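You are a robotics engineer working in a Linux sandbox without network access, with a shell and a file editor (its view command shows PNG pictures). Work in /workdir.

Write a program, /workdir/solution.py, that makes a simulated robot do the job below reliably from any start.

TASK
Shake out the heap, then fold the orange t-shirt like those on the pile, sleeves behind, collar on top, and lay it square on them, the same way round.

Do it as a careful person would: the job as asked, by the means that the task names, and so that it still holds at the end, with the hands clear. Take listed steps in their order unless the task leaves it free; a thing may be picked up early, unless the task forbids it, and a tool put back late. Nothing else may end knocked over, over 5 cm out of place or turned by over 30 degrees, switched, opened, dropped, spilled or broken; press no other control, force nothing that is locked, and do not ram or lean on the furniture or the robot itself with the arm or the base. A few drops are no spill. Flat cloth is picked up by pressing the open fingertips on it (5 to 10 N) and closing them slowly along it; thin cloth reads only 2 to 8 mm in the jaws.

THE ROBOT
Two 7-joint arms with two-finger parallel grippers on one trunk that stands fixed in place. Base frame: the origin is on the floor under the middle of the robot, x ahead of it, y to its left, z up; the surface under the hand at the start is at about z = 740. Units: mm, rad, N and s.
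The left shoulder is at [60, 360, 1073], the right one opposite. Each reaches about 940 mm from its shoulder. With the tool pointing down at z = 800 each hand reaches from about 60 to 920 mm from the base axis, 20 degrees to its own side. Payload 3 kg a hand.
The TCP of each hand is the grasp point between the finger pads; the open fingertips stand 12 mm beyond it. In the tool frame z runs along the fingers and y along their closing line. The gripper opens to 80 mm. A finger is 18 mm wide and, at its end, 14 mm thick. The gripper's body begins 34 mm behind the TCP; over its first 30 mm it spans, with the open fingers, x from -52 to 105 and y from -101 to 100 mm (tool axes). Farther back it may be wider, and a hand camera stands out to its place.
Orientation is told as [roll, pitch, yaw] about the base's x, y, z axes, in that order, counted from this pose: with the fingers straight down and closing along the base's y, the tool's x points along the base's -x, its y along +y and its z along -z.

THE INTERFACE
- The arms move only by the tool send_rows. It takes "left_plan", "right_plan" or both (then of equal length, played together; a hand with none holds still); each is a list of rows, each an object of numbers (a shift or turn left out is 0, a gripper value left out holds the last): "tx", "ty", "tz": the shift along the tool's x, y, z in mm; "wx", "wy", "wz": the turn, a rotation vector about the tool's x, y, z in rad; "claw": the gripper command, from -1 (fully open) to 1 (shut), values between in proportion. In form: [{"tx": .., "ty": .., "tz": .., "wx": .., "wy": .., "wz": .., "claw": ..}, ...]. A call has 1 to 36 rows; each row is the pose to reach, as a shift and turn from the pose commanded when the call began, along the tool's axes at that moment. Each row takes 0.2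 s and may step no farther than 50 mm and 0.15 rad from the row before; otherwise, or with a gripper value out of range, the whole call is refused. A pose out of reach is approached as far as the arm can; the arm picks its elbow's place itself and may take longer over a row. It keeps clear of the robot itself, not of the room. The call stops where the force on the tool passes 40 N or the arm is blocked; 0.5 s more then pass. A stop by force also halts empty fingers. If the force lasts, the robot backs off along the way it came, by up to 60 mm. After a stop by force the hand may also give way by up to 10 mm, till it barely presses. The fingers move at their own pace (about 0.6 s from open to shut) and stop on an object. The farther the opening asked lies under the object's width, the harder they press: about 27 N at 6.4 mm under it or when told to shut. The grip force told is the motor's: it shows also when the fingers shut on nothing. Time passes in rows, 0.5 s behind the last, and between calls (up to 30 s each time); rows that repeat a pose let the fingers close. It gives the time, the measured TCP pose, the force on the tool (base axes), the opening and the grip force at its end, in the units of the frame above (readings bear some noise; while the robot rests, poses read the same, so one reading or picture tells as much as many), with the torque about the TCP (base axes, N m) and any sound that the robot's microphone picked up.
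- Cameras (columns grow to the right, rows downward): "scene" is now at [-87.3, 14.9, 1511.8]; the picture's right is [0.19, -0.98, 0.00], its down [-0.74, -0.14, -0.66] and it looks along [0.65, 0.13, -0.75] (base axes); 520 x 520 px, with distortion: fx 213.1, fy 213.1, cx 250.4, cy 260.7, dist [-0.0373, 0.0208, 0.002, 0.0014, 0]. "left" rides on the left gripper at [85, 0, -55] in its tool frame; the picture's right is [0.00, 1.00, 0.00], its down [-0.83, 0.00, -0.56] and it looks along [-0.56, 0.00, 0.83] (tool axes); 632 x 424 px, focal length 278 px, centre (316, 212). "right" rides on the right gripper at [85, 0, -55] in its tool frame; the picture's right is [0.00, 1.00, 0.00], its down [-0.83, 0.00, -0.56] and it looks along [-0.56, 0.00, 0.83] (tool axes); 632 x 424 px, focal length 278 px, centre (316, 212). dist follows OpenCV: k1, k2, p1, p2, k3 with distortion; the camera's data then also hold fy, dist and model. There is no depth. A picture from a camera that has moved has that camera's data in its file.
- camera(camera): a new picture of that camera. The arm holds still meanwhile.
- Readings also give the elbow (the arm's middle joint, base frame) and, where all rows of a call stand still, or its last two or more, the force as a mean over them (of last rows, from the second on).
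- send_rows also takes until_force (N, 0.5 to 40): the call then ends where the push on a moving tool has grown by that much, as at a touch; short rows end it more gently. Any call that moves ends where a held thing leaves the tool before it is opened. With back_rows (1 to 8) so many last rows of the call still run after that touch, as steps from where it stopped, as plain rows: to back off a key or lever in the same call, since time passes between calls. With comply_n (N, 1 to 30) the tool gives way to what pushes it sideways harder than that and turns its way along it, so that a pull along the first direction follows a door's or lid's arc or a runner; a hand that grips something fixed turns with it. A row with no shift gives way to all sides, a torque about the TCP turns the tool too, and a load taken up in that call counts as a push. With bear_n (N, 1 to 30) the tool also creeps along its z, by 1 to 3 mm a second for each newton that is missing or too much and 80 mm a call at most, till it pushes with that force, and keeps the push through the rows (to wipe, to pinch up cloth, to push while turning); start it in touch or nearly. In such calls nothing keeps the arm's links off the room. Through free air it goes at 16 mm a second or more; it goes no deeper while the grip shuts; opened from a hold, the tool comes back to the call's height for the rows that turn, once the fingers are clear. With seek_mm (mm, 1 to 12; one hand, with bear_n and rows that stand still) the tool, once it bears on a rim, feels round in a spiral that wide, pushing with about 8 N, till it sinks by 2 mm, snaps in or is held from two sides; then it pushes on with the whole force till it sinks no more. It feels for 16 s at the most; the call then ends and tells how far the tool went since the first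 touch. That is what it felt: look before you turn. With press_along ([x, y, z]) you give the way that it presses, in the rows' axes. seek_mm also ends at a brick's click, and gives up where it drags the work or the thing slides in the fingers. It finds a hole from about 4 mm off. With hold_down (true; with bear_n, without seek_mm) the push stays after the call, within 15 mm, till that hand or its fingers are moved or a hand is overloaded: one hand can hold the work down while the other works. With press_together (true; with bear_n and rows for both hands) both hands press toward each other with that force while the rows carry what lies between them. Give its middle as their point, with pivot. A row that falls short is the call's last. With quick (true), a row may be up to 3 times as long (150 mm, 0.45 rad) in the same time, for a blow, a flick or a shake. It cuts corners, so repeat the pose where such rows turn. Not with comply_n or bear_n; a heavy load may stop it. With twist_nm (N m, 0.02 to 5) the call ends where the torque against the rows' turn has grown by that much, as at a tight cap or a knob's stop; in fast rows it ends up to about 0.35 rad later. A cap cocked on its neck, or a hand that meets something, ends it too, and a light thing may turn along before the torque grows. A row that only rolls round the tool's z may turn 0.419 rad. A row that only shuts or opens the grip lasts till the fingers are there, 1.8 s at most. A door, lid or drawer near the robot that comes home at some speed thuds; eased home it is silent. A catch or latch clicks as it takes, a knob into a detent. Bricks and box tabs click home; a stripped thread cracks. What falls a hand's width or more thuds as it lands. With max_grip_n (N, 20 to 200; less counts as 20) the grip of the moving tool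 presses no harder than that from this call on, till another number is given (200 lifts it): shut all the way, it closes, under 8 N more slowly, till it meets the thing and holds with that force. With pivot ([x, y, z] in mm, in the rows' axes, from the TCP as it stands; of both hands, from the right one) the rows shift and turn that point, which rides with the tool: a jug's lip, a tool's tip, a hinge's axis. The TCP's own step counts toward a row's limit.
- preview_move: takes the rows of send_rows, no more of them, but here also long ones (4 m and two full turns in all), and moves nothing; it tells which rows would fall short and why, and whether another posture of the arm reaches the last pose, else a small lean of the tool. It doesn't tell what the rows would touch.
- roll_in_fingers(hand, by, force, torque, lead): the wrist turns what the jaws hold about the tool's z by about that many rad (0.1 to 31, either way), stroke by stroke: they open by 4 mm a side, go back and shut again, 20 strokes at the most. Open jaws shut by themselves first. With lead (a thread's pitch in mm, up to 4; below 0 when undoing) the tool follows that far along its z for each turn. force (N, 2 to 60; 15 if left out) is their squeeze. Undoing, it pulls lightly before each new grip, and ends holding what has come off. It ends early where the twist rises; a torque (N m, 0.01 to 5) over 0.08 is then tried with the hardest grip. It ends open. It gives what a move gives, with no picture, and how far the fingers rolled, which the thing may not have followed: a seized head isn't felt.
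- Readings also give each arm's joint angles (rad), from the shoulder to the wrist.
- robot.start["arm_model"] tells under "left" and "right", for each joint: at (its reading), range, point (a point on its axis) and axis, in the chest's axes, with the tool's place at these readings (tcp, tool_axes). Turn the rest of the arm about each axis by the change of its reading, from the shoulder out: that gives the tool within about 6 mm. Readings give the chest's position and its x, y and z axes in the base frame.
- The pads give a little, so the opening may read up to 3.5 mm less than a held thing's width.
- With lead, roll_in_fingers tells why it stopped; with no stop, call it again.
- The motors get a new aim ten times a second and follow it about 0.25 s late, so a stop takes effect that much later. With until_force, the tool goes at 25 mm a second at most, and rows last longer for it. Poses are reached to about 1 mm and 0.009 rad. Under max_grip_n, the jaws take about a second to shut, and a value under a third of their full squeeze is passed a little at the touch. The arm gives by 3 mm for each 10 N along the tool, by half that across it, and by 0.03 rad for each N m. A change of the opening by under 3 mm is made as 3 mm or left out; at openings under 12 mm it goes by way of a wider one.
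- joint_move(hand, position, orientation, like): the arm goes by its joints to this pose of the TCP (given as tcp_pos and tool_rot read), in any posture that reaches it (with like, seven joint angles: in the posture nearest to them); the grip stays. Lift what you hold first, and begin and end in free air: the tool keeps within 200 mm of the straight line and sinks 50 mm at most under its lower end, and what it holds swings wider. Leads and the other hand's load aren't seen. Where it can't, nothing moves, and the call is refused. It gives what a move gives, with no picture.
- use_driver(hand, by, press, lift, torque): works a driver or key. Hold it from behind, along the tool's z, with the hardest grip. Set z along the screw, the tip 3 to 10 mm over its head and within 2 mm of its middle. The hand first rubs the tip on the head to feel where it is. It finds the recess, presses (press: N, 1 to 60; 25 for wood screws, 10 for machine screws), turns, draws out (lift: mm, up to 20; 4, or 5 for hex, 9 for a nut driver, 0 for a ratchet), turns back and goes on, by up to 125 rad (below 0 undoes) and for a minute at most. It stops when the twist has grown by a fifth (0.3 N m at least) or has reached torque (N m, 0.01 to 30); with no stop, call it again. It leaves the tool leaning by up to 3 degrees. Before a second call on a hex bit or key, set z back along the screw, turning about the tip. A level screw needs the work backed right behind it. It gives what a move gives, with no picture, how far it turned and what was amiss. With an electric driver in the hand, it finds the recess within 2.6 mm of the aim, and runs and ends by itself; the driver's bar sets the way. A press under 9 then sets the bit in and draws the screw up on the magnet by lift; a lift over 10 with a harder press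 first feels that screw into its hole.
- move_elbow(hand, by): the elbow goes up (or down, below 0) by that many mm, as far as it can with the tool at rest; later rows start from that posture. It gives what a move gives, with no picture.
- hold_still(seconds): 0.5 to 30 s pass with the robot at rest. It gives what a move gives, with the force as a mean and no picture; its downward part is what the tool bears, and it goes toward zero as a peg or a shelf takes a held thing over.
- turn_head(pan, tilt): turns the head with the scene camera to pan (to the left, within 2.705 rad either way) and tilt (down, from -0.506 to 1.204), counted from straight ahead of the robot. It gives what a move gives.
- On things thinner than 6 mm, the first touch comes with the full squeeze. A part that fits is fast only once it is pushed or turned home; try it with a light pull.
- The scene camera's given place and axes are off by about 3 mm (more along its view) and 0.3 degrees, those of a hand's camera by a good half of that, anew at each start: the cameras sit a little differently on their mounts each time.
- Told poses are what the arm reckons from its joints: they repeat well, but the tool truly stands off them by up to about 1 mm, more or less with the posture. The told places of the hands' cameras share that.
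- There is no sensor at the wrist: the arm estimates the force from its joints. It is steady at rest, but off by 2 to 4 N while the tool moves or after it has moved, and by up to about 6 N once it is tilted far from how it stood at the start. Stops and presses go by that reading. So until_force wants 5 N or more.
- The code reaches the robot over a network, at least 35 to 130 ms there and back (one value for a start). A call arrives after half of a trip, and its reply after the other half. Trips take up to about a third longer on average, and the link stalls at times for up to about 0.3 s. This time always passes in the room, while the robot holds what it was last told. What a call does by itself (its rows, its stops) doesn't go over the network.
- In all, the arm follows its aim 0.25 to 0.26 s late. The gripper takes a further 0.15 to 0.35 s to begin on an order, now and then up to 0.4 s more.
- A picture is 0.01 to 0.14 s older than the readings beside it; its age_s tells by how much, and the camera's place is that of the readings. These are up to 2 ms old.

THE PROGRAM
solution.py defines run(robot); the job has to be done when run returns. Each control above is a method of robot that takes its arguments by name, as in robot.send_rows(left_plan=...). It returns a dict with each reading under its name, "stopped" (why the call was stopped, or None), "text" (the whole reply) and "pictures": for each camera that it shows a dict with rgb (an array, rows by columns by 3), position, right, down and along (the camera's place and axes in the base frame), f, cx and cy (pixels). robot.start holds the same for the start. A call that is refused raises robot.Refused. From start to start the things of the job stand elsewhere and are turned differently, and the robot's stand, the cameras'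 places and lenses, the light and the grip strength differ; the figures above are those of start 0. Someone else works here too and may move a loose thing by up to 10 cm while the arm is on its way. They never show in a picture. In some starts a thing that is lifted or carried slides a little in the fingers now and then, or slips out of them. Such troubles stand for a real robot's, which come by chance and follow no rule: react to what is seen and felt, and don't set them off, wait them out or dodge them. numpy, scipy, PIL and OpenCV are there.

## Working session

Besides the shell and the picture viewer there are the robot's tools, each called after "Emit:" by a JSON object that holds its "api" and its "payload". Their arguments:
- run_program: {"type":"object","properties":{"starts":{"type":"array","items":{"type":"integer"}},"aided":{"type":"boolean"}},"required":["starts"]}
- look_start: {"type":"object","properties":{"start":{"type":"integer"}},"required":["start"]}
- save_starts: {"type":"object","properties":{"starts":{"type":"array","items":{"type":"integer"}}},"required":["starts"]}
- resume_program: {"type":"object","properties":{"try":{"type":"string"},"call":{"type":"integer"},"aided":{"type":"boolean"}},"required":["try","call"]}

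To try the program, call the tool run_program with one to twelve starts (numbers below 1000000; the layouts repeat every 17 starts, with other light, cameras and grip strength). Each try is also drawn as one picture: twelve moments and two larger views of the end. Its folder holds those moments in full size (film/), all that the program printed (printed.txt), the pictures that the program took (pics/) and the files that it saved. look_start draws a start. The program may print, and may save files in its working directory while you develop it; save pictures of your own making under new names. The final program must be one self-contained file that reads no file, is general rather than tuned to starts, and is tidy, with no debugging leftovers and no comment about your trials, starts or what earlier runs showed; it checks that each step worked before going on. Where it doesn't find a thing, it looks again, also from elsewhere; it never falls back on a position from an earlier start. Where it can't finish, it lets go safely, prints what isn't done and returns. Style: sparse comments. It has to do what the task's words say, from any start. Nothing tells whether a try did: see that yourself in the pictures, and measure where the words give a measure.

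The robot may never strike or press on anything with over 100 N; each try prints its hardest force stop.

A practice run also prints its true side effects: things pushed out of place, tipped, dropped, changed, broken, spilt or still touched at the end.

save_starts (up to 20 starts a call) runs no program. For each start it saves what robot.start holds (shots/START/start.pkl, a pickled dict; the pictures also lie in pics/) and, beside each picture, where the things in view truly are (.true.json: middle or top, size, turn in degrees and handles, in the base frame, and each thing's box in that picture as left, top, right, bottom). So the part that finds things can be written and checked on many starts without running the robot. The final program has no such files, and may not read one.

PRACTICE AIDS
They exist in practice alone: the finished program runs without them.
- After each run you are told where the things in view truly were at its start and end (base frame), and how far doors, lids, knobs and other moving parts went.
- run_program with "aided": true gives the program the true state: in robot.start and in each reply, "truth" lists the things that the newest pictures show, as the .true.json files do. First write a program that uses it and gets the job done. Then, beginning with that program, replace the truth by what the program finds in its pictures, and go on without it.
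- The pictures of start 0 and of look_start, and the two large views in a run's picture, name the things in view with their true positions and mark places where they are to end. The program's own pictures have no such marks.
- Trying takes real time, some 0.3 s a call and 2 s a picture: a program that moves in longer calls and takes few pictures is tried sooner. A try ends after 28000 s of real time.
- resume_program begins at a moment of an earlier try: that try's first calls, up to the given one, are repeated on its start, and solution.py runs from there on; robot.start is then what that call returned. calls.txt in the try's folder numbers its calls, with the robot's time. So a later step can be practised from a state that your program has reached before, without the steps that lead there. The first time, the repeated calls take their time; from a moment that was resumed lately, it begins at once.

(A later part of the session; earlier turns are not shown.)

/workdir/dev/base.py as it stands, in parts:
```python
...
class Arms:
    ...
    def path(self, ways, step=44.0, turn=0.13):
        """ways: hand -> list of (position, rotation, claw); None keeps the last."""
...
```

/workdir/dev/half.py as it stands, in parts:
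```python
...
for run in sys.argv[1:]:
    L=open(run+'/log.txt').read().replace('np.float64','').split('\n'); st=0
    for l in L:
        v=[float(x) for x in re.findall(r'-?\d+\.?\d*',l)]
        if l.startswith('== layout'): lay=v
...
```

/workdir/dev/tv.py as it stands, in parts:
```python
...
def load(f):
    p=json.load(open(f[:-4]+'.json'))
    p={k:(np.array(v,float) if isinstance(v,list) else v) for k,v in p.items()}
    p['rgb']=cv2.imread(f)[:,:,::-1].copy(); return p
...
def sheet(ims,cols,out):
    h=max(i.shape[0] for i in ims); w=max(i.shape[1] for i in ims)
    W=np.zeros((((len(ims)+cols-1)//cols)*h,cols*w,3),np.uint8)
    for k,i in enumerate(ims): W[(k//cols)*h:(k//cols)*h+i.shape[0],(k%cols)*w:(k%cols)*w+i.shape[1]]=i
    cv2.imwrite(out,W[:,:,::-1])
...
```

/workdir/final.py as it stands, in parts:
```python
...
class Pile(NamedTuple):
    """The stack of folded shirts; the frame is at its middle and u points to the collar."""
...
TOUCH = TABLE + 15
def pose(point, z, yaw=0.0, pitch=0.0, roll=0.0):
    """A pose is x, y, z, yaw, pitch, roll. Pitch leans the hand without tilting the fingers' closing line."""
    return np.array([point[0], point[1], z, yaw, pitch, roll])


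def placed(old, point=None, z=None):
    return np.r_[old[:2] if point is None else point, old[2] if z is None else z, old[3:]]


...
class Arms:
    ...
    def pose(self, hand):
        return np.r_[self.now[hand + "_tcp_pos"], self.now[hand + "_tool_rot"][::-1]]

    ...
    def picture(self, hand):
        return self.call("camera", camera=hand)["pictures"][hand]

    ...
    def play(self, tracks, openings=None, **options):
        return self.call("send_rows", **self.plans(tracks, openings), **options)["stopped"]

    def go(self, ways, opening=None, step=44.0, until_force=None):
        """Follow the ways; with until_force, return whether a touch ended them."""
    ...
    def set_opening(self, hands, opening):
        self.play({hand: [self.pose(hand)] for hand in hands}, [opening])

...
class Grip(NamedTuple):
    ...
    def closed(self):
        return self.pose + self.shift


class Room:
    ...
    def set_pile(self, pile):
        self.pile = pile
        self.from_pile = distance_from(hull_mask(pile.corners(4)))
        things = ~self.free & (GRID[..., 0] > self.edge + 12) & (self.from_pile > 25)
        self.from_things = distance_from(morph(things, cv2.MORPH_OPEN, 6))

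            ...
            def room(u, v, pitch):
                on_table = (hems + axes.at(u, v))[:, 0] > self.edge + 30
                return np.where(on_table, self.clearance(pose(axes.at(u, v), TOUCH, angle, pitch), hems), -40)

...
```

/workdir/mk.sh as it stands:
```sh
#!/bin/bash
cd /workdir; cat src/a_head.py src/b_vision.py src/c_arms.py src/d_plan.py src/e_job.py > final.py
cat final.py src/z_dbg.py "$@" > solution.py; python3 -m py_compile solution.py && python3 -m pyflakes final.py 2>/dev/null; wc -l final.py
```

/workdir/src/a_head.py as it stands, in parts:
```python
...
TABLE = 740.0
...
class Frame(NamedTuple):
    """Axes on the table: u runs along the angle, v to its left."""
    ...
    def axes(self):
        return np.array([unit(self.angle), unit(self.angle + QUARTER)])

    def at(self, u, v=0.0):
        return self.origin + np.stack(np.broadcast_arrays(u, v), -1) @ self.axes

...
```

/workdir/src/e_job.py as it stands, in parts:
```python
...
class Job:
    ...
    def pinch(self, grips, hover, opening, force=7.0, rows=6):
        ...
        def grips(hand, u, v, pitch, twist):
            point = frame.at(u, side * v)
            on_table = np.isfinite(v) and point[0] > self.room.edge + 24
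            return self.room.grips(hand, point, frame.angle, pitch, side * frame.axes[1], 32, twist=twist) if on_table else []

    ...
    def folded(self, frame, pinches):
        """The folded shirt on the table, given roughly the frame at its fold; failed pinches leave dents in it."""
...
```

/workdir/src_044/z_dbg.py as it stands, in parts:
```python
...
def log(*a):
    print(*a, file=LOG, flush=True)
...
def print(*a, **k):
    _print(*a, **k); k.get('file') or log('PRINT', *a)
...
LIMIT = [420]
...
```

```bash
cd /workdir; for s in 246 248 253; do echo $s; awk '/>> turn_face_up/{f=1} f' runs/045_start$s/log.txt | grep -v "preview\|motif\|newly" | sed 's/ real=[0-9]*//; s/np.float64//g; s/ r:\[.*//; s/ Ey.*//' | awk '/== landing/{g=1} g' | cut -c1-200 | sed '/>> press/q' ; done; sed -n '150,160p' runs/045_start246/calls.txt; grep -m1 "== layout" runs/045_start2{46,48,53}/log.txt
```

```text
246
== landing (([750, -49], (0.15)), [-80, -370])
118 send_rows  t=217.0 l:[529, 76, 1001] y-1.57 p-0.15 w7.1 g25 Fz1
119 send_rows  t=219.5 l:[841, 28, 1002] y-1.43 p-0.26 w7.1 g24 Fz2
120 send_rows  t=222.5 l:[651, -1, 769] y-1.41 p-0.15 w7.4 g23 Fz5
121 send_rows  t=224.4 l:[651, -1, 769] y-1.42 p-0.15 w36.1 g0 Fz1
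122 send_rows  t=225.6 l:[650, -2, 847] y-1.41 p-0.15 w36.3 g0 Fz1
123 send_rows  t=227.2 l:[650, -2, 940] y-1.41 p-0.15 w79.8 g0 Fz2
124 move_elbow {'hand': 'left', 'by': 200} t=228.3 l:[650, -2, 941] y-1.42 p-0.15 w79.8 g0 Fz2
125 send_rows  t=230.3 l:[578, 128, 992] y-0.81 p-0.08 w79.8 g0 Fz1
126 send_rows  t=232.4 l:[480, 300, 1059] y0.00 p0.00 w79.8 g0 Fz2
127 send_rows  t=234.6 l:[758, 328, 1063] y-0.00 p0.30 w79.8 g0 Fz2
128 camera left own [[781, -13, 746], [776, -90, 744], [769, -114, 749], [777, -23, 744]] neck [844, -35, 742] open 0.26 top 789.0
== measure_pile (([730, 329], 0.262), [184, 224, 782, -36])
129 send_rows  t=237.4 l:[618, -40, 1205] y0.00 p0.00 w79.8 g0 Fz3
130 camera left own [[781, -13, 746], [776, -90, 744], [769, -114, 749], [777, -23, 744]] neck [844, -35, 742] open 0.26 top 789.0
131 camera scene own [[781, -13, 746], [776, -90, 744], [769, -114, 749], [777, -23, 744]] neck [844, -35, 742] open 0.26 top 789.0
== aligned (([629, -69], (3.312)), 'ends', [-220, 0], {1: [88, 85, 87, 89, 92, 93, 91, 90, 90, 90, 59, 0, 0, 0, 0, 0, 0, 0, 0, 0], -1: [88, 88, 87, 87, 90, 93, 93, 92, 90, 89, -50, 0, 0, 0, 0, 0, 0, 0
== folded (([737, -50], (0.171)), [179, 220])
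== print_on (([729, -54], -2.942), 1199)
>> draw
== choose {'left': ([729, 28], [0.17, 0.0], 62)}
132 send_rows  t=240.5 l:[729, 26, 850] y0.17 p-0.00 w41.6 g0 Fz3
133 camera scene own [[781, -13, 746], [776, -90, 744], [769, -114, 749], [777, -23, 744]] neck [844, -35, 742] open 0.26 top 789.0
134 send_rows  t=241.7 l:[729, 28, 796] y0.17 p0.00 w41.6 g0 Fz1
135 send_rows {'until_force': 15} t=243.4 l:[728, 28, 765] y0.17 p-0.00 w41.9 g0 Fz4
136 send_rows {'bear_n': 13} t=244.6 l:[728, 28, 763] y0.17 p-0.00 w42.1 g2 Fz12
137 send_rows {'bear_n': 13, 'max_grip_n': 60} t=247.1 l:[734, 6, 761] y0.17 p-0.00 w8.3 g14 Fz10
138 send_rows {'bear_n': 13} t=248.3 l:[734, 6, 760] y0.17 p-0.00 w8.3 g14 Fz10
139 send_rows  t=249.4 l:[728, 20, 814] y0.17 p0.00 w6.7 g10 Fz1
140 send_rows  t=254.2 l:[726, 370, 853] y0.27 p0.00 w6.2 g8 Fz-0
141 send_rows  t=255.3 l:[725, 369, 853] y0.27 p0.00 w45.1 g0 Fz-0
142 send_rows  t=257.2 l:[737, 300, 952] y0.26 p0.00 w45.1 g0 Fz2
>> press
248
== landing (([754, -37], (0.15)), [-60, -380])
120 send_rows  t=225.8 l:[500, 37, 1002] y-1.59 p-0.15 w7.5 g21 Fz-0
121 send_rows  t=228.4 l:[846, 42, 1002] y-1.42 p-0.26 w7.5 g21 Fz-2
122 send_rows  t=231.4 l:[654, 11, 768] y-1.42 p-0.15 w7.5 g21 Fz3
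123 send_rows  t=232.6 l:[653, 11, 767] y-1.42 p-0.15 w35.4 g0 Fz-1
124 send_rows  t=233.8 l:[653, 11, 849] y-1.42 p-0.15 w35.4 g0 Fz-0
125 send_rows  t=235.1 l:[654, 11, 941] y-1.42 p-0.15 w79.8 g0 Fz-1
126 move_elbow {'hand': 'left', 'by': 200} t=235.9 l:[654, 11, 941] y-1.42 p-0.15 w79.8 g0 Fz-1
127 send_rows  t=238.5 l:[580, 135, 992] y-0.81 p-0.08 w79.8 g0 Fz-2
128 send_rows  t=240.8 l:[479, 299, 1060] y0.00 p-0.00 w79.8 g0 Fz-1
129 joint_move {'hand': 'left'} t=241.9 l:[480, 299, 1060] y0.00 p-0.00 w79.8 g0 Fz-2
130 send_rows  t=243.8 l:[735, 346, 1063] y-0.00 p0.30 w79.8 g0 Fz0
131 camera left own [[808, 18, 759], [822, -57, 744], [760, -56, 768], [740, 12, 754]] neck [839, -12, 742] open 0.24 top 785.0
== measure_pile (([708, 344], 0.268), [185, 225, 786, -36])
132 send_rows  t=247.3 l:[624, -37, 1204] y0.00 p0.00 w79.8 g0 Fz-1
133 camera left own [[808, 18, 759], [822, -57, 744], [760, -56, 768], [740, 12, 754]] neck [839, -12, 742] open 0.24 top 785.0
134 camera scene own [[808, 18, 759], [822, -57, 744], [760, -56, 768], [740, 12, 754]] neck [839, -12, 742] open 0.24 top 785.0
== aligned (([638, -58], (3.406)), 'ends', [-209, 0], {1: [82, 84, 83, 85, 87, 90, 86, 88, 86, 64, 0, 0, 0, 0, 0, 0, 0, 0, 0, 0], -1: [83, 83, 84, 85, 85, 87, 89, 86, 82, 74, 0, 0, 0, 0, 0, 0, 0, 0, 0
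== folded (([738, -30], (0.264)), [170, 209])
== print_on (([727, -38], -2.927), 1230)
>> draw
== choose {'left': ([724, 42], [0.26, 0.0], 62)}
135 send_rows  t=251.1 l:[724, 39, 850] y0.26 p-0.00 w41.7 g0 Fz-1
136 camera scene own [[808, 18, 759], [822, -57, 744], [760, -56, 768], [740, 12, 754]] neck [839, -12, 742] open 0.24 top 785.0
137 send_rows  t=252.6 l:[724, 42, 796] y0.26 p-0.00 w41.7 g0 Fz1
138 send_rows {'until_force': 15} t=254.4 l:[723, 42, 766] y0.26 p0.00 w41.7 g0 Fz1
139 send_rows {'bear_n': 13} t=255.6 l:[724, 42, 763] y0.27 p0.00 w42.0 g0 Fz11
140 send_rows {'bear_n': 13, 'max_grip_n': 60} t=258.2 l:[731, 21, 759] y0.27 p-0.00 w7.5 g10 Fz11
141 send_rows {'bear_n': 13} t=259.4 l:[731, 21, 759] y0.27 p-0.00 w7.5 g10 Fz13
142 send_rows  t=260.8 l:[724, 33, 814] y0.27 p0.01 w4.8 g22 Fz-2
143 send_rows  t=262.4 l:[725, 42, 771] y0.26 p0.00 w4.8 g22 Fz-1
PRINT trying again: not all layers are in the fingers
>> let_go
144 send_rows  t=263.8 l:[725, 42, 771] y0.26 p0.00 w44.7 g0 Fz-2
145 send_rows  t=265.4 l:[724, 43, 970] y0.26 p0.00 w44.7 g0 Fz-1
146 send_rows  t=266.2 l:[725, 43, 970] y0.26 p0.00 w44.7 g0 Fz-1
147 send_rows  t=267.6 l:[725, 43, 970] y0.26 p0.00 w79.8 g0 Fz-1
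148 send_rows  t=270.8 l:[479, 299, 1060] y0.00 p0.00 w79.8 g0 Fz-1
149 send_rows  t=272.8 l:[736, 344, 1062] y0.00 p0.30 w79.8 g0 Fz-3
150 camera left own [[810, 14, 757], [822, -58, 744], [759, -55, 768], [739, 11, 752]] neck [837, 3, 742] open 0.26 top 783.0
== measure_pile (([708, 344], 0.266), [185, 225, 786, -36])
151 send_rows  t=275.6 l:[640, -33, 1200] y0.00 p0.05 w79.8 g0 Fz-1
152 camera left own [[810, 14, 757], [822, -58, 744], [759, -55, 768], [739, 11, 752]] neck [837, 3, 742] open 0.26 top 783.0
153 camera scene own [[810, 14, 757], [822, -58, 744], [759, -55, 768], [739, 11, 752]] neck [837, 3, 742] open 0.26 top 783.0
== aligned (([631, -54], (3.382)), 'ends', [-215, 0], {1: [87, 84, 86, 89, 92, 95, 90, 83, 82, 70, 0, 0, 0, 0, 0, 0, 0, 0, 0, 0], -1: [84, 86, 88, 89, 88, 89, 94, 97, 94, 87, 0, 0, 0, 0, 0, 0, 0, 0, 0
== folded (([735, -28], (0.241)), [177, 215])
== print_on (([719, -28], -2.914), 1298)
>> draw
== choose {'left': ([722, 45], [0.24, 0.0], 62)}
154 send_rows  t=278.4 l:[721, 45, 850] y0.23 p0.00 w47.7 g0 Fz-1
155 camera scene own [[810, 14, 757], [822, -58, 744], [759, -55, 768], [739, 11, 752]] neck [837, 3, 742] open 0.26 top 783.0
156 send_rows  t=279.7 l:[722, 46, 796] y0.24 p0.00 w47.7 g0 Fz-0
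157 send_rows {'until_force': 15} t=281.5 l:[722, 46, 766] y0.24 p-0.00 w48.0 g0 Fz-2
158 send_rows {'bear_n': 13} t=282.6 l:[723, 45, 763] y0.25 p-0.00 w48.0 g0 Fz13
159 send_rows {'bear_n': 13, 'max_grip_n': 60} t=283.8 l:[724, 42, 761] y0.24 p0.00 w31.2 g0 Fz-1
160 send_rows {'bear_n': 10.4} t=285.0 l:[725, 41, 761] y0.24 p0.00 w31.8 g1 Fz11
161 send_rows {'bear_n': 10.4, 'max_grip_n': 60} t=287.6 l:[729, 21, 759] y0.25 p-0.01 w6.6 g14 Fz7
162 send_rows {'bear_n': 10.4} t=288.8 l:[730, 21, 759] y0.25 p-0.01 w6.6 g13 Fz9
163 send_rows  t=290.6 l:[724, 34, 815] y0.24 p0.01 w6.0 g13 Fz-1
164 send_rows  t=296.0 l:[703, 382, 855] y0.27 p-0.00 w5.1 g24 Fz-1
165 send_rows  t=297.2 l:[703, 382, 856] y0.27 p-0.00 w45.0 g0 Fz-0
166 send_rows  t=299.1 l:[716, 315, 957] y0.26 p0.00 w45.0 g0 Fz-2
>> press
253
== landing (([712, 21], (-0.29)), [0, -320])
118 send_rows  t=213.3 l:[569, 75, 1004] y-1.54 p-0.15 w6.7 g9 Fz-0
119 send_rows  t=216.0 l:[828, 54, 1002] y-1.86 p-0.17 w6.7 g10 Fz-1
120 send_rows  t=218.9 l:[642, 108, 768] y-1.86 p-0.15 w6.7 g9 Fz1
121 send_rows  t=220.8 l:[642, 108, 766] y-1.86 p-0.14 w35.8 g0 Fz0
122 send_rows  t=222.1 l:[642, 109, 850] y-1.86 p-0.15 w35.8 g0 Fz0
123 send_rows  t=223.8 l:[642, 109, 940] y-1.86 p-0.15 w80.0 g0 Fz-0
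124 move_elbow {'hand': 'left', 'by': 200} t=224.8 l:[643, 109, 940] y-1.86 p-0.15 w80.0 g0 Fz-0
125 send_rows  t=226.6 l:[578, 186, 987] y-1.11 p-0.09 w80.0 g0 Fz-1
126 send_rows  t=228.9 l:[480, 300, 1061] y0.00 p0.00 w80.0 g0 Fz-1
127 joint_move {'hand': 'left'} t=230.3 l:[480, 300, 1061] y-0.00 p0.00 w80.0 g0 Fz0
128 send_rows  t=232.3 l:[780, 330, 1073] y-0.00 p0.14 w80.0 g0 Fz1
129 camera left own [[772, 39, 744], [742, -40, 745], [716, -42, 761], [736, 13, 751]] neck [812, -25, 742] open 0.27 top 778.0
== measure_pile (([803, 327], -0.287), [186, 228, 781, -35])
130 send_rows  t=234.9 l:[637, 20, 1198] y0.00 p0.10 w80.0 g0 Fz0
131 camera left own [[772, 39, 744], [742, -40, 745], [716, -42, 761], [736, 13, 751]] neck [812, -25, 742] open 0.27 top 778.0
132 camera scene own [[772, 39, 744], [742, -40, 745], [716, -42, 761], [736, 13, 751]] neck [812, -25, 742] open 0.27 top 778.0
== aligned (([604, 54], (2.817)), 'ends', [-227, 0], {1: [87, 88, 88, 88, 89, 89, 90, 88, 86, 87, 76, 0, 0, 0, 0, 0, 0, 0, 0, 0], -1: [91, 88, 86, 86, 88, 90, 92, 91, 92, 84, 48, 0, 0, 0, 0, 0, 0, 0, 
== folded (([712, 18], (-0.325)), [177, 227])
== print_on (([704, 18], 2.779), 1409)
>> draw
== choose {'left': ([741, 90], [-0.33, 0.0], 41)}
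133 send_rows  t=237.6 l:[739, 87, 850] y-0.33 p0.00 w41.9 g0 Fz0
134 camera scene own [[772, 39, 744], [742, -40, 745], [716, -42, 761], [736, 13, 751]] neck [812, -25, 742] open 0.27 top 778.0
135 send_rows  t=238.8 l:[742, 91, 794] y-0.32 p0.00 w41.9 g0 Fz0
136 send_rows {'until_force': 15} t=240.5 l:[741, 89, 766] y-0.32 p0.00 w41.9 g0 Fz1
137 send_rows {'bear_n': 13} t=241.6 l:[740, 88, 762] y-0.32 p-0.00 w41.6 g0 Fz12
138 send_rows {'bear_n': 13, 'max_grip_n': 60} t=244.2 l:[736, 68, 760] y-0.33 p-0.01 w8.0 g16 Fz10
139 send_rows {'bear_n': 13} t=245.3 l:[735, 67, 759] y-0.33 p-0.01 w8.3 g16 Fz12
140 send_rows  t=246.4 l:[736, 81, 812] y-0.32 p0.01 w6.4 g11 Fz-1
141 send_rows  t=250.4 l:[821, 361, 853] y-0.29 p0.00 w6.1 g10 Fz-0
142 send_rows  t=251.5 l:[821, 360, 853] y-0.29 p0.00 w45.1 g0 Fz0
143 send_rows  t=253.3 l:[794, 298, 951] y-0.28 p-0.00 w45.1 g0 Fz-0
>> press
150 261.1 s send_rows
151 263.0 s send_rows
152 264.7 s send_rows
153 266.6 s send_rows
154 268.9 s send_rows
155 270.9 s send_rows
156 272.6 s send_rows
157 274.5 s send_rows
158 276.8 s send_rows
159 278.7 s send_rows
160 280.3 s send_rows
runs/045_start246/log.txt:== layout (([820, 10], 0.0), 'edge', 443.0, 'wall', 586.0)
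runs/045_start248/log.txt:== layout (([825, -20], 0.0), 'edge', 393.0, 'wall', 538.0)
runs/045_start253/log.txt:== layout (([834, 20], 0.0), 'edge', 497.0, 'wall', 584.0)
```

```bash
cd /workdir; grep -l "rampmax" runs/*/solution.py; f=$(grep -l "rampmax" runs/*/solution.py | head -1); sed 's/ real=[0-9]*//; s/ Ey[-0-9]* q[-0-9.]*//g; s/ y[-0-9.]* p[-0-9.]*//g' $(dirname $f)/log.txt | cut -c1-170 | head -60
```

```text
runs/031_start37/solution.py
1 send_rows  t=94.0 l:[699, 20, 901] w35.4 g0 Fz-1 r:[700, -200, 902] w35.1 g0 Fz0 
>> ramp
2 send_rows  t=95.6 l:[760, 20, 760] w35.4 g0 Fz1 r:[761, -200, 760] w35.1 g0 Fz0 
3 send_rows {'bear_n': 7} t=96.7 l:[761, 19, 756] w35.4 g0 Fz5 r:[761, -200, 755] w35.1 g0 Fz7 
4 send_rows {'bear_n': 7} t=109.3 l:[762, 19, 756] w6.1 g7 Fz7 r:[763, -199, 756] w3.2 g41 Fz6 
5 send_rows  t=111.4 l:[763, 20, 769] w2.9 g41 Fz0 r:[763, -200, 770] w3.2 g41 Fz1 
6 send_rows {'max_grip_n': 60} t=112.4 l:[762, 20, 770] w2.9 g41 Fz0 r:[763, -200, 770] w3.2 g41 Fz1 
7 send_rows {'max_grip_n': 200} t=113.7 l:[762, 20, 780] w35.1 g0 Fz-1 r:[762, -200, 780] w35.1 g0 Fz0 
>> ramp14
8 send_rows  t=115.6 l:[700, 19, 760] w35.1 g0 Fz-1 r:[701, -200, 759] w35.1 g0 Fz0 
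9 send_rows {'bear_n': 7} t=116.8 l:[701, 19, 755] w35.1 g0 Fz7 r:[701, -200, 755] w35.1 g0 Fz6 
10 send_rows {'bear_n': 7} t=124.3 l:[703, 19, 755] w3.8 g7 Fz8 r:[703, -200, 755] w4.1 g7 Fz7 
11 send_rows  t=125.3 l:[702, 20, 770] w3.8 g6 Fz-0 r:[703, -200, 772] w4.1 g7 Fz1 
12 send_rows {'max_grip_n': 60} t=126.2 l:[702, 19, 770] w3.8 g6 Fz-0 r:[703, -200, 771] w4.1 g7 Fz0 
13 send_rows {'max_grip_n': 200} t=127.5 l:[702, 20, 780] w34.8 g0 Fz-0 r:[703, -200, 780] w35.1 g0 Fz0 
>> direct
14 send_rows  t=128.9 l:[640, 19, 759] w34.8 g0 Fz-1 r:[639, -200, 760] w35.1 g0 Fz1 
15 send_rows {'bear_n': 7} t=130.0 l:[641, 19, 755] w34.8 g0 Fz8 r:[639, -200, 756] w35.1 g0 Fz2 
16 send_rows {'bear_n': 7} t=132.6 l:[641, 18, 755] w2.3 g41 Fz7 r:[641, -200, 755] w3.5 g41 Fz8 
17 send_rows  t=133.4 l:[641, 20, 771] w2.3 g41 Fz-1 r:[640, -200, 771] w3.5 g41 Fz-1 
18 send_rows {'max_grip_n': 60} t=134.4 l:[641, 20, 771] w2.3 g41 Fz-1 r:[641, -200, 772] w3.5 g40 Fz0 
19 send_rows {'max_grip_n': 200} t=135.7 l:[641, 20, 780] w35.1 g0 Fz-1 r:[641, -200, 780] w35.4 g0 Fz1 
>> rampmax
20 send_rows  t=137.0 l:[580, 20, 760] w35.1 g0 Fz-1 r:[580, -200, 760] w35.4 g0 Fz1 
21 send_rows {'bear_n': 7} t=138.2 l:[580, 19, 755] w35.1 g0 Fz8 r:[580, -200, 755] w35.4 g0 Fz5 
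22 send_rows {'bear_n': 7, 'max_grip_n': 60} t=141.2 l:[582, 19, 755] w2.6 g41 Fz7 r:[583, -200, 755] w2.0 g41 Fz9 
23 send_rows  t=142.1 l:[582, 20, 771] w2.6 g41 Fz-2 r:[582, -200, 772] w2.0 g40 Fz0 
24 send_rows {'max_grip_n': 200} t=143.4 l:[582, 20, 779] w35.4 g0 Fz-1 r:[581, -200, 779] w35.1 g0 Fz-0 
>> ramp
25 send_rows  t=145.3 l:[760, 19, 760] w35.4 g0 Fz1 r:[761, -200, 760] w35.1 g0 Fz0 
26 send_rows {'bear_n': 7} t=146.4 l:[761, 19, 756] w35.4 g0 Fz5 r:[761, -200, 755] w35.1 g0 Fz4 
27 send_rows {'bear_n': 7} t=154.4 l:[762, 19, 756] w5.5 g5 Fz6 r:[763, -199, 756] w3.8 g41 Fz7 
28 send_rows  t=155.7 l:[762, 19, 771] w3.2 g41 Fz-1 r:[762, -200, 771] w3.8 g41 Fz0 
29 send_rows {'max_grip_n': 60} t=156.7 l:[762, 19, 770] w3.2 g40 Fz-1 r:[762, -200, 771] w3.8 g41 Fz0 
30 send_rows {'max_grip_n': 200} t=158.0 l:[762, 19, 780] w35.1 g0 Fz-1 r:[762, -200, 780] w34.8 g0 Fz1 
>> ramp14
31 send_rows  t=159.3 l:[699, 20, 760] w35.1 g0 Fz0 r:[700, -200, 760] w34.8 g0 Fz-0 
32 send_rows {'bear_n': 7} t=160.5 l:[700, 20, 755] w35.1 g0 Fz6 r:[700, -200, 755] w35.1 g0 Fz7 
33 send_rows {'bear_n': 7} t=168.9 l:[702, 20, 755] w5.2 g5 Fz7 r:[702, -200, 755] w2.9 g41 Fz7 
34 send_rows  t=170.4 l:[702, 21, 770] w3.2 g41 Fz-1 r:[701, -200, 771] w2.9 g41 Fz2 
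35 send_rows {'max_grip_n': 60} t=171.4 l:[702, 21, 770] w3.2 g41 Fz-1 r:[701, -200, 771] w2.9 g41 Fz2 
36 send_rows {'max_grip_n': 200} t=172.7 l:[702, 21, 780] w35.1 g0 Fz-2 r:[701, -200, 780] w34.8 g0 Fz0 
>> direct
37 send_rows  t=174.0 l:[639, 20, 760] w35.1 g0 Fz-1 r:[640, -200, 760] w34.8 g0 Fz1 
38 send_rows {'bear_n': 7} t=175.2 l:[640, 20, 755] w35.4 g0 Fz7 r:[640, -200, 755] w34.8 g0 Fz6 
39 send_rows {'bear_n': 7} t=178.2 l:[642, 19, 755] w3.2 g41 Fz8 r:[642, -200, 755] w2.9 g42 Fz8 
40 send_rows  t=179.1 l:[641, 20, 770] w3.2 g41 Fz-1 r:[642, -200, 772] w2.9 g41 Fz0 
41 send_rows {'max_grip_n': 60} t=180.1 l:[641, 20, 770] w3.2 g41 Fz-1 r:[642, -200, 772] w2.9 g41 Fz0 
42 send_rows {'max_grip_n': 200} t=181.4 l:[641, 20, 779] w35.4 g0 Fz0 r:[642, -200, 780] w34.8 g0 Fz0 
>> rampmax
43 send_rows  t=182.7 l:[579, 19, 761] w35.4 g0 Fz-0 r:[580, -200, 760] w34.8 g0 Fz0 
44 send_rows {'bear_n': 7} t=183.9 l:[580, 20, 755] w35.4 g0 Fz8 r:[580, -200, 755] w34.8 g0 Fz6 
45 send_rows {'bear_n': 7, 'max_grip_n': 60} t=188.0 l:[582, 19, 755] w3.5 g41 Fz6 r:[582, -199, 755] w3.2 g41 Fz7 
46 send_rows  t=188.8 l:[581, 20, 771] w3.5 g41 Fz-1 r:[581, -200, 772] w3.2 g42 Fz-0 
47 send_rows {'max_grip_n': 200} t=190.1 l:[582, 20, 781] w35.4 g0 Fz-1 r:[582, -200, 780] w35.1 g0 Fz-0 
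```

```bash
cd /workdir; cat > dev/mkx.py <<'E'
# mkx.py run "python lines" : harness that resumes before the draw; prints the call to resume from
import sys,re,subprocess
run=sys.argv[1]; L=open(run+'/log.txt').read().replace('np.float64','').split('\n')
nums=lambda l:[float(x) for x in re.findall(r'-?\d+\.?\d*',l)]
lay=nums([l for l in L if l.startswith('== layout')][0]); k=[i for i,l in enumerate(L) if l.startswith('== landing')][0]
land=nums(L[k]); j=[i for i,l in enumerate(L) if i>k and l.startswith('== measure_pile')][0]; pile=nums(L[j])
t=re.search(r't=(\S+)',L[j-4] if 'send' in L[j-4] or 'joint' in L[j-4] else L[j-5])[1]
print([l for l in open(run+'/calls.txt') if f' {t} s' in l])
open('dev/x6.py','w').write(f'''
LIMIT[0] = 120
def setup(robot):
    job = Job(robot); room = job.room
    room.free[:] = True; room.edge, room.wall = {lay[3]}, {lay[4]}; job.arms.wall = room.wall
    room.set_pile(Pile(Frame(np.array({pile[:2]}), {pile[2]}), *{pile[3:7]}))
    job.spot = np.array({land[:2]})
    return job, Frame(job.spot, {land[2]} + math.pi)
'''+open(sys.argv[2]).read()+'\n'+'\n'.join(sys.argv[3:])+'\n')
subprocess.run(['./mk.sh','dev/x6.py'])
E
cat > dev/y1.py <<'E'
def main(robot):
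    job, frame = setup(robot); arms = job.arms
    for name, seq in (('2 then 0', [(2, {}), (0, {})]), ('max', [(0, dict(max_grip_n=25)), (0, dict(max_grip_n=200))]), ('4', [(4, {}), (0.5, {}), (0, {})]), ('9', [(11, {}), (0, {})])):
        log('>>', name)
        job.view = None
        shirt = job.folded(frame, 3)
        opening, outward = 42, shirt.frame.axes[1]
        point = shirt.frame.at(5.0, shirt.width / 2 + 10 - opening / 2)
        grip = job.room.grips("left", point, shirt.frame.angle, 0.0, outward, opening, TOUCH + 6, 0.25, -0.33)[0]
        job.pinch({"left": grip}, TABLE + 110, opening, 13, 10)
        for o, opt in seq:
            log('   opening', o)
            arms.play({"left": [arms.pose("left")] * 4}, [o] * 4, **opt)
        arms.go({"left": [placed(grip.closed, grip.closed[:2] + 10 * outward, TABLE + 80)]})
        arms.go({"left": [placed(grip.pose, z=TOUCH + 16)]}, step=20)
        arms.set_opening(["left"], 45)
        arms.go({"left": [placed(grip.pose, z=TABLE + 200)]})
E
python3 dev/mkx.py runs/045_start248 dev/y1.py
```

```text
1305 final.py
['135 241.9 s joint_move\n']
```

Emit:
{"api": "resume_program", "payload": {"try": "045_start248", "call": 135, "aided": true}}

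```text
start 248: the program ran to its end; ended at 348 s after 67 calls; force stops 1, the hardest at 40 N; side effects: none; picture: runs/046_start248/film.png
truly, at the start (base frame, mm): orange t-shirt middle [657.0, 37.0, 772.0], its own corners (two of the hem, then the upper outer ends) [[578.0, 48.0, 741.0], [651.0, 42.0, 741.0], [687.0, -69.0, 741.0], [617.0, 123.0, 741.0]], the middle of its top edge [735.0, 0.0, 745.0], 21% lying open; honey jar middle [461.0, -345.0, 777.0], turned 0.0 degrees; folded orange t-shirt middle [712.0, 342.0, 771.0], turned -75.0 degrees; folded orange t-shirt middle [714.0, 340.0, 750.0], turned -78.0 degrees; jam jar middle [461.0, -421.0, 777.0], turned 0.0 degrees
truly, at the end (base frame, mm): orange t-shirt middle [726.0, -23.0, 755.0], its own corners (two of the hem, then the upper outer ends) [[806.0, -4.0, 749.0], [819.0, -76.0, 744.0], [757.0, -57.0, 765.0], [726.0, 20.0, 750.0]], the middle of its top edge [826.0, 26.0, 742.0], 28% lying open; honey jar middle [461.0, -345.0, 777.0], turned 0.0 degrees; jam jar middle [461.0, -421.0, 777.0], turned 0.0 degrees; folded orange t-shirt middle [712.0, 342.0, 771.0], turned -75.0 degrees; folded orange t-shirt middle [714.0, 340.0, 750.0], turned -78.0 degrees; pillar candle middle [461.0, -497.0, 781.0], turned 0.0 degrees; tea tin middle [461.0, -573.0, 780.0], turned 0.0 degrees; cinnamon tin middle [461.0, -649.0, 782.0], turned 0.0 degrees; gift crate middle [660.0, -535.0, 763.0], turned -90.0 degrees
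solution.py:102: RuntimeWarning: overflow encountered in multiply
  return CELL * (outside - inside)
```

```bash
cd /workdir; cat > dev/lg.sh <<'E'
grep -v "preview\|motif\|newly\|camera\|aligned" $1/log.txt | sed 's/ real=[0-9]*//; s/np.float64//g; s/ r:\[.*q-\?[0-9.]* / /; s/ Ey[-0-9]* q[-0-9.]*//; s/ y[-0-9.]* p[-0-9.]*//; s/send_rows//' | cut -c1-${2:-150}
E
bash dev/lg.sh runs/046_start248
```

```text
>> 2 then 0
1   t=244.3 l:[623, -36, 1206] w79.8 g0 Fz-0 
== folded (([738, -31], 0.264), [170, 209])
4   t=247.4 l:[724, 42, 849] w41.7 g0 Fz-1 
6   t=248.7 l:[724, 42, 796] w41.7 g0 Fz2 
7  {'until_force': 15} t=250.5 l:[724, 42, 765] w41.7 g0 Fz-1 
8  {'bear_n': 13} t=251.8 l:[724, 41, 763] w42.3 g1 Fz13 
9  {'bear_n': 13, 'max_grip_n': 60} t=254.3 l:[731, 21, 760] w7.5 g12 Fz10 
10  {'bear_n': 13} t=255.5 l:[732, 20, 759] w7.5 g12 Fz12 
   opening 2
11   t=258.0 l:[732, 19, 763] w6.3 g12 Fz3 
   opening 0
12   t=259.6 l:[732, 19, 763] w5.7 g23 Fz3 
13   t=260.6 l:[724, 34, 810] w5.4 g23 Fz-1 
14   t=261.8 l:[725, 42, 772] w5.4 g23 Fz-1 
15   t=263.2 l:[725, 42, 771] w44.4 g0 Fz-2 
16   t=264.6 l:[724, 44, 940] w44.4 g0 Fz-3 
>> max
17   t=266.7 l:[641, -33, 1201] w79.5 g0 Fz-1 
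== folded (([734, -27], 0.235), [178, 213])
20   t=269.4 l:[719, 52, 850] w41.4 g0 Fz0 
22   t=270.6 l:[721, 50, 796] w41.4 g0 Fz-1 
23  {'until_force': 15} t=272.5 l:[720, 50, 766] w41.4 g0 Fz-1 
24  {'bear_n': 13} t=273.6 l:[721, 49, 762] w42.0 g1 Fz12 
25  {'bear_n': 13, 'max_grip_n': 60} t=274.8 l:[722, 46, 760] w19.8 g0 Fz-1 stopped in row 3 (left hand): the force on the tool passed its limit at 40
26  {'bear_n': 10.4} t=276.0 l:[723, 45, 759] w18.9 g2 Fz10 
27  {'bear_n': 10.4, 'max_grip_n': 60} t=278.6 l:[726, 28, 758] w5.4 g23 Fz6 
28  {'bear_n': 10.4} t=279.8 l:[727, 27, 758] w5.4 g23 Fz9 
   opening 0
29  {'max_grip_n': 25} t=281.2 l:[727, 27, 758] w5.4 g23 Fz9 
   opening 0
30  {'max_grip_n': 200} t=282.6 l:[727, 27, 758] w5.4 g23 Fz9 
31   t=283.7 l:[721, 42, 814] w5.4 g23 Fz-2 
32   t=284.9 l:[722, 50, 772] w5.4 g23 Fz0 
33   t=286.1 l:[721, 50, 771] w45.3 g0 Fz-0 
34   t=287.4 l:[719, 51, 940] w45.3 g0 Fz-2 
>> 4
35   t=289.6 l:[634, -21, 1202] w80.1 g0 Fz-1 
== folded (([733, -25], 0.19), [189, 213])
38   t=292.4 l:[723, 57, 849] w42.0 g0 Fz-1 
40   t=293.9 l:[721, 59, 796] w42.0 g0 Fz0 
41  {'until_force': 15} t=295.6 l:[722, 58, 766] w42.0 g0 Fz-0 
42  {'bear_n': 13} t=296.8 l:[723, 57, 762] w42.3 g1 Fz14 
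43  {'bear_n': 13, 'max_grip_n': 60} t=299.4 l:[727, 37, 757] w6.3 g8 Fz8 
44  {'bear_n': 13} t=300.6 l:[727, 36, 757] w6.6 g8 Fz11 
   opening 4
45   t=302.9 l:[727, 36, 757] w6.3 g7 Fz1 
   opening 0.5
46   t=309.1 l:[727, 36, 757] w6.3 g7 Fz1 
   opening 0
47   t=315.3 l:[727, 36, 757] w6.3 g7 Fz1 
48   t=316.4 l:[723, 50, 814] w6.3 g7 Fz-1 
49   t=317.7 l:[722, 58, 771] w6.3 g7 Fz-1 
50   t=323.3 l:[722, 58, 771] w45.3 g0 Fz-1 
51   t=324.8 l:[722, 58, 941] w45.3 g0 Fz-0 
>> 9
52   t=327.6 l:[634, -21, 1200] w80.1 g0 Fz-1 
== folded (([732, -21], 0.158), [197, 210])
55   t=330.2 l:[722, 64, 851] w42.0 g0 Fz0 
57   t=331.5 l:[724, 65, 795] w42.0 g0 Fz-0 
58  {'until_force': 15} t=333.3 l:[724, 67, 766] w42.0 g0 Fz-0 
59  {'bear_n': 13} t=334.5 l:[724, 65, 762] w42.0 g0 Fz14 
60  {'bear_n': 13, 'max_grip_n': 60} t=337.1 l:[728, 44, 757] w6.6 g8 Fz8 
61  {'bear_n': 13} t=338.2 l:[728, 44, 757] w6.6 g8 Fz12 
   opening 11
62   t=340.9 l:[727, 43, 758] w11.1 g0 Fz3 
   opening 0
63   t=342.7 l:[727, 44, 758] w5.4 g23 Fz1 
64   t=343.7 l:[724, 56, 813] w5.4 g23 Fz-1 
65   t=344.8 l:[724, 65, 773] w5.4 g23 Fz-1 
66   t=346.0 l:[724, 65, 772] w45.3 g0 Fz-2 
67   t=347.8 l:[724, 66, 940] w45.3 g0 Fz-1 
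```

```bash
cd /workdir; cat > dev/y2.py <<'E'
def main(robot):
    job, frame = setup(robot); arms = job.arms
    for opening, roll, force in VARS:
        log('>>', opening, roll, force)
        job.view = None
        shirt = job.folded(frame, 3)
        outward = shirt.frame.axes[1]
        point = shirt.frame.at(5.0, shirt.width / 2 + 10 - opening / 2)
        grip = job.room.grips("left", point, shirt.frame.angle, 0.0, outward, opening, TOUCH + 6, 0.25, roll)[0]
        job.pinch({"left": grip}, TABLE + 110, opening, force, 10)
        for o in (11, 0):
            arms.set_opening(["left"], o)
        arms.go({"left": [placed(grip.closed, grip.closed[:2] + 10 * outward, TABLE + 80)]})
        arms.picture("left")
        arms.go({"left": [placed(grip.pose, z=TOUCH + 16)]}, step=20)
        arms.set_opening(["left"], 45)
        arms.go({"left": [placed(grip.pose, z=TABLE + 200)]})
E
python3 dev/mkx.py runs/045_start248 dev/y2.py "VARS=((42,-0.2,13),(56,-0.17,13),(56,-0.33,13))"
```

```text
1305 final.py
['135 241.9 s joint_move\n']
```

Emit:
{"api": "resume_program", "payload": {"try": "045_start248", "call": 135, "aided": true}}

```text
start 248: the program ran to its end; ended at 310 s after 51 calls; force stops 0; side effects: none; picture: runs/047_start248/film.png
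truly, at the start (base frame, mm): orange t-shirt middle [657.0, 37.0, 772.0], its own corners (two of the hem, then the upper outer ends) [[578.0, 48.0, 741.0], [651.0, 42.0, 741.0], [687.0, -69.0, 741.0], [617.0, 123.0, 741.0]], the middle of its top edge [735.0, 0.0, 745.0], 21% lying open; honey jar middle [461.0, -345.0, 777.0], turned 0.0 degrees; folded orange t-shirt middle [712.0, 342.0, 771.0], turned -75.0 degrees; folded orange t-shirt middle [714.0, 340.0, 750.0], turned -78.0 degrees; jam jar middle [461.0, -421.0, 777.0], turned 0.0 degrees
truly, at the end (base frame, mm): orange t-shirt middle [726.0, -5.0, 755.0], its own corners (two of the hem, then the upper outer ends) [[806.0, 32.0, 757.0], [815.0, -45.0, 744.0], [752.0, -33.0, 765.0], [734.0, 35.0, 751.0]], the middle of its top edge [831.0, 23.0, 742.0], 26% lying open; honey jar middle [461.0, -345.0, 777.0], turned 0.0 degrees; jam jar middle [461.0, -421.0, 777.0], turned 0.0 degrees; folded orange t-shirt middle [712.0, 342.0, 771.0], turned -75.0 degrees; folded orange t-shirt middle [714.0, 340.0, 750.0], turned -78.0 degrees; pillar candle middle [461.0, -497.0, 781.0], turned 0.0 degrees; tea tin middle [461.0, -573.0, 780.0], turned 0.0 degrees; cinnamon tin middle [461.0, -649.0, 782.0], turned 0.0 degrees; gift crate middle [660.0, -535.0, 763.0], turned -90.0 degrees
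solution.py:102: RuntimeWarning: overflow encountered in multiply
  return CELL * (outside - inside)
```

```bash
cd /workdir; r=$(ls -d runs/* | tail -1); bash dev/lg.sh $r; python3 - <<E
import sys,glob; sys.path.insert(0,'dev')
from tv import load,sheet
sheet([load(f)['rgb'] for f in sorted(glob.glob('$r/pics/*left.png'))[1:]],3,'v/out.png')
E
```

```text
>> 42 -0.2 13
1   t=244.3 l:[623, -36, 1206] w79.8 g0 Fz-0 
== folded (([739, -31], 0.266), [170, 209])
4   t=247.2 l:[724, 42, 850] w41.7 g0 Fz-0 
6   t=248.6 l:[723, 42, 795] w41.7 g0 Fz0 
7  {'until_force': 15} t=250.4 l:[724, 42, 767] w41.7 g0 Fz-1 
8  {'bear_n': 13} t=251.6 l:[726, 40, 759] w42.6 g1 Fz16 
9  {'bear_n': 13, 'max_grip_n': 60} t=254.2 l:[732, 21, 760] w7.5 g10 Fz12 
10  {'bear_n': 13} t=255.4 l:[732, 20, 760] w7.5 g10 Fz12 
11   t=257.9 l:[733, 21, 764] w11.4 g0 Fz1 
12   t=260.0 l:[733, 21, 765] w4.8 g23 Fz1 
13   t=261.2 l:[724, 32, 809] w4.5 g23 Fz1 
15   t=262.2 l:[724, 42, 771] w4.5 g23 Fz-1 
16   t=263.4 l:[723, 42, 771] w44.7 g0 Fz-1 
17   t=264.9 l:[724, 42, 940] w44.7 g0 Fz-3 
>> 56 -0.17 13
18   t=267.1 l:[643, -34, 1201] w79.5 g0 Fz-1 
== folded (([736, -29], 0.247), [177, 214])
21   t=270.0 l:[725, 41, 851] w55.5 g0 Fz-1 
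23   t=271.2 l:[723, 41, 795] w55.5 g0 Fz-1 
24  {'until_force': 15} t=273.0 l:[724, 40, 767] w55.8 g0 Fz-2 
25  {'bear_n': 13} t=274.2 l:[725, 39, 759] w56.1 g1 Fz14 
26  {'bear_n': 13, 'max_grip_n': 60} t=276.8 l:[733, 12, 761] w7.2 g20 Fz12 
27  {'bear_n': 13} t=278.0 l:[733, 13, 761] w7.2 g20 Fz14 
28   t=281.4 l:[734, 13, 764] w11.1 g1 Fz1 
29   t=282.4 l:[734, 13, 764] w6.3 g23 Fz1 
30   t=283.4 l:[725, 23, 808] w6.3 g23 Fz-3 
32   t=284.7 l:[724, 41, 772] w6.3 g23 Fz1 
33   t=285.9 l:[724, 41, 771] w45.3 g0 Fz1 
34   t=287.3 l:[724, 42, 940] w45.3 g0 Fz-2 
>> 56 -0.33 13
35   t=289.4 l:[638, -26, 1201] w80.1 g0 Fz-1 
== folded (([731, -16], 0.172), [177, 213])
38   t=292.1 l:[725, 52, 851] w56.1 g0 Fz-1 
40   t=293.6 l:[724, 54, 796] w56.1 g0 Fz-1 
41  {'until_force': 15} t=295.4 l:[724, 54, 765] w55.8 g0 Fz-1 
42  {'bear_n': 13} t=296.6 l:[725, 54, 765] w56.4 g0 Fz12 
43  {'bear_n': 13, 'max_grip_n': 60} t=299.6 l:[730, 24, 759] w7.5 g21 Fz8 
44  {'bear_n': 13} t=300.8 l:[731, 23, 758] w7.5 g21 Fz12 
45   t=303.1 l:[732, 22, 760] w11.7 g1 Fz2 
46   t=304.9 l:[731, 23, 760] w7.2 g13 Fz1 
47   t=306.0 l:[725, 38, 811] w7.2 g13 Fz-2 
49   t=307.3 l:[724, 54, 771] w7.2 g13 Fz-2 
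50   t=308.5 l:[724, 54, 771] w45.3 g0 Fz-2 
51   t=309.9 l:[724, 54, 940] w45.3 g0 Fz-1 
```

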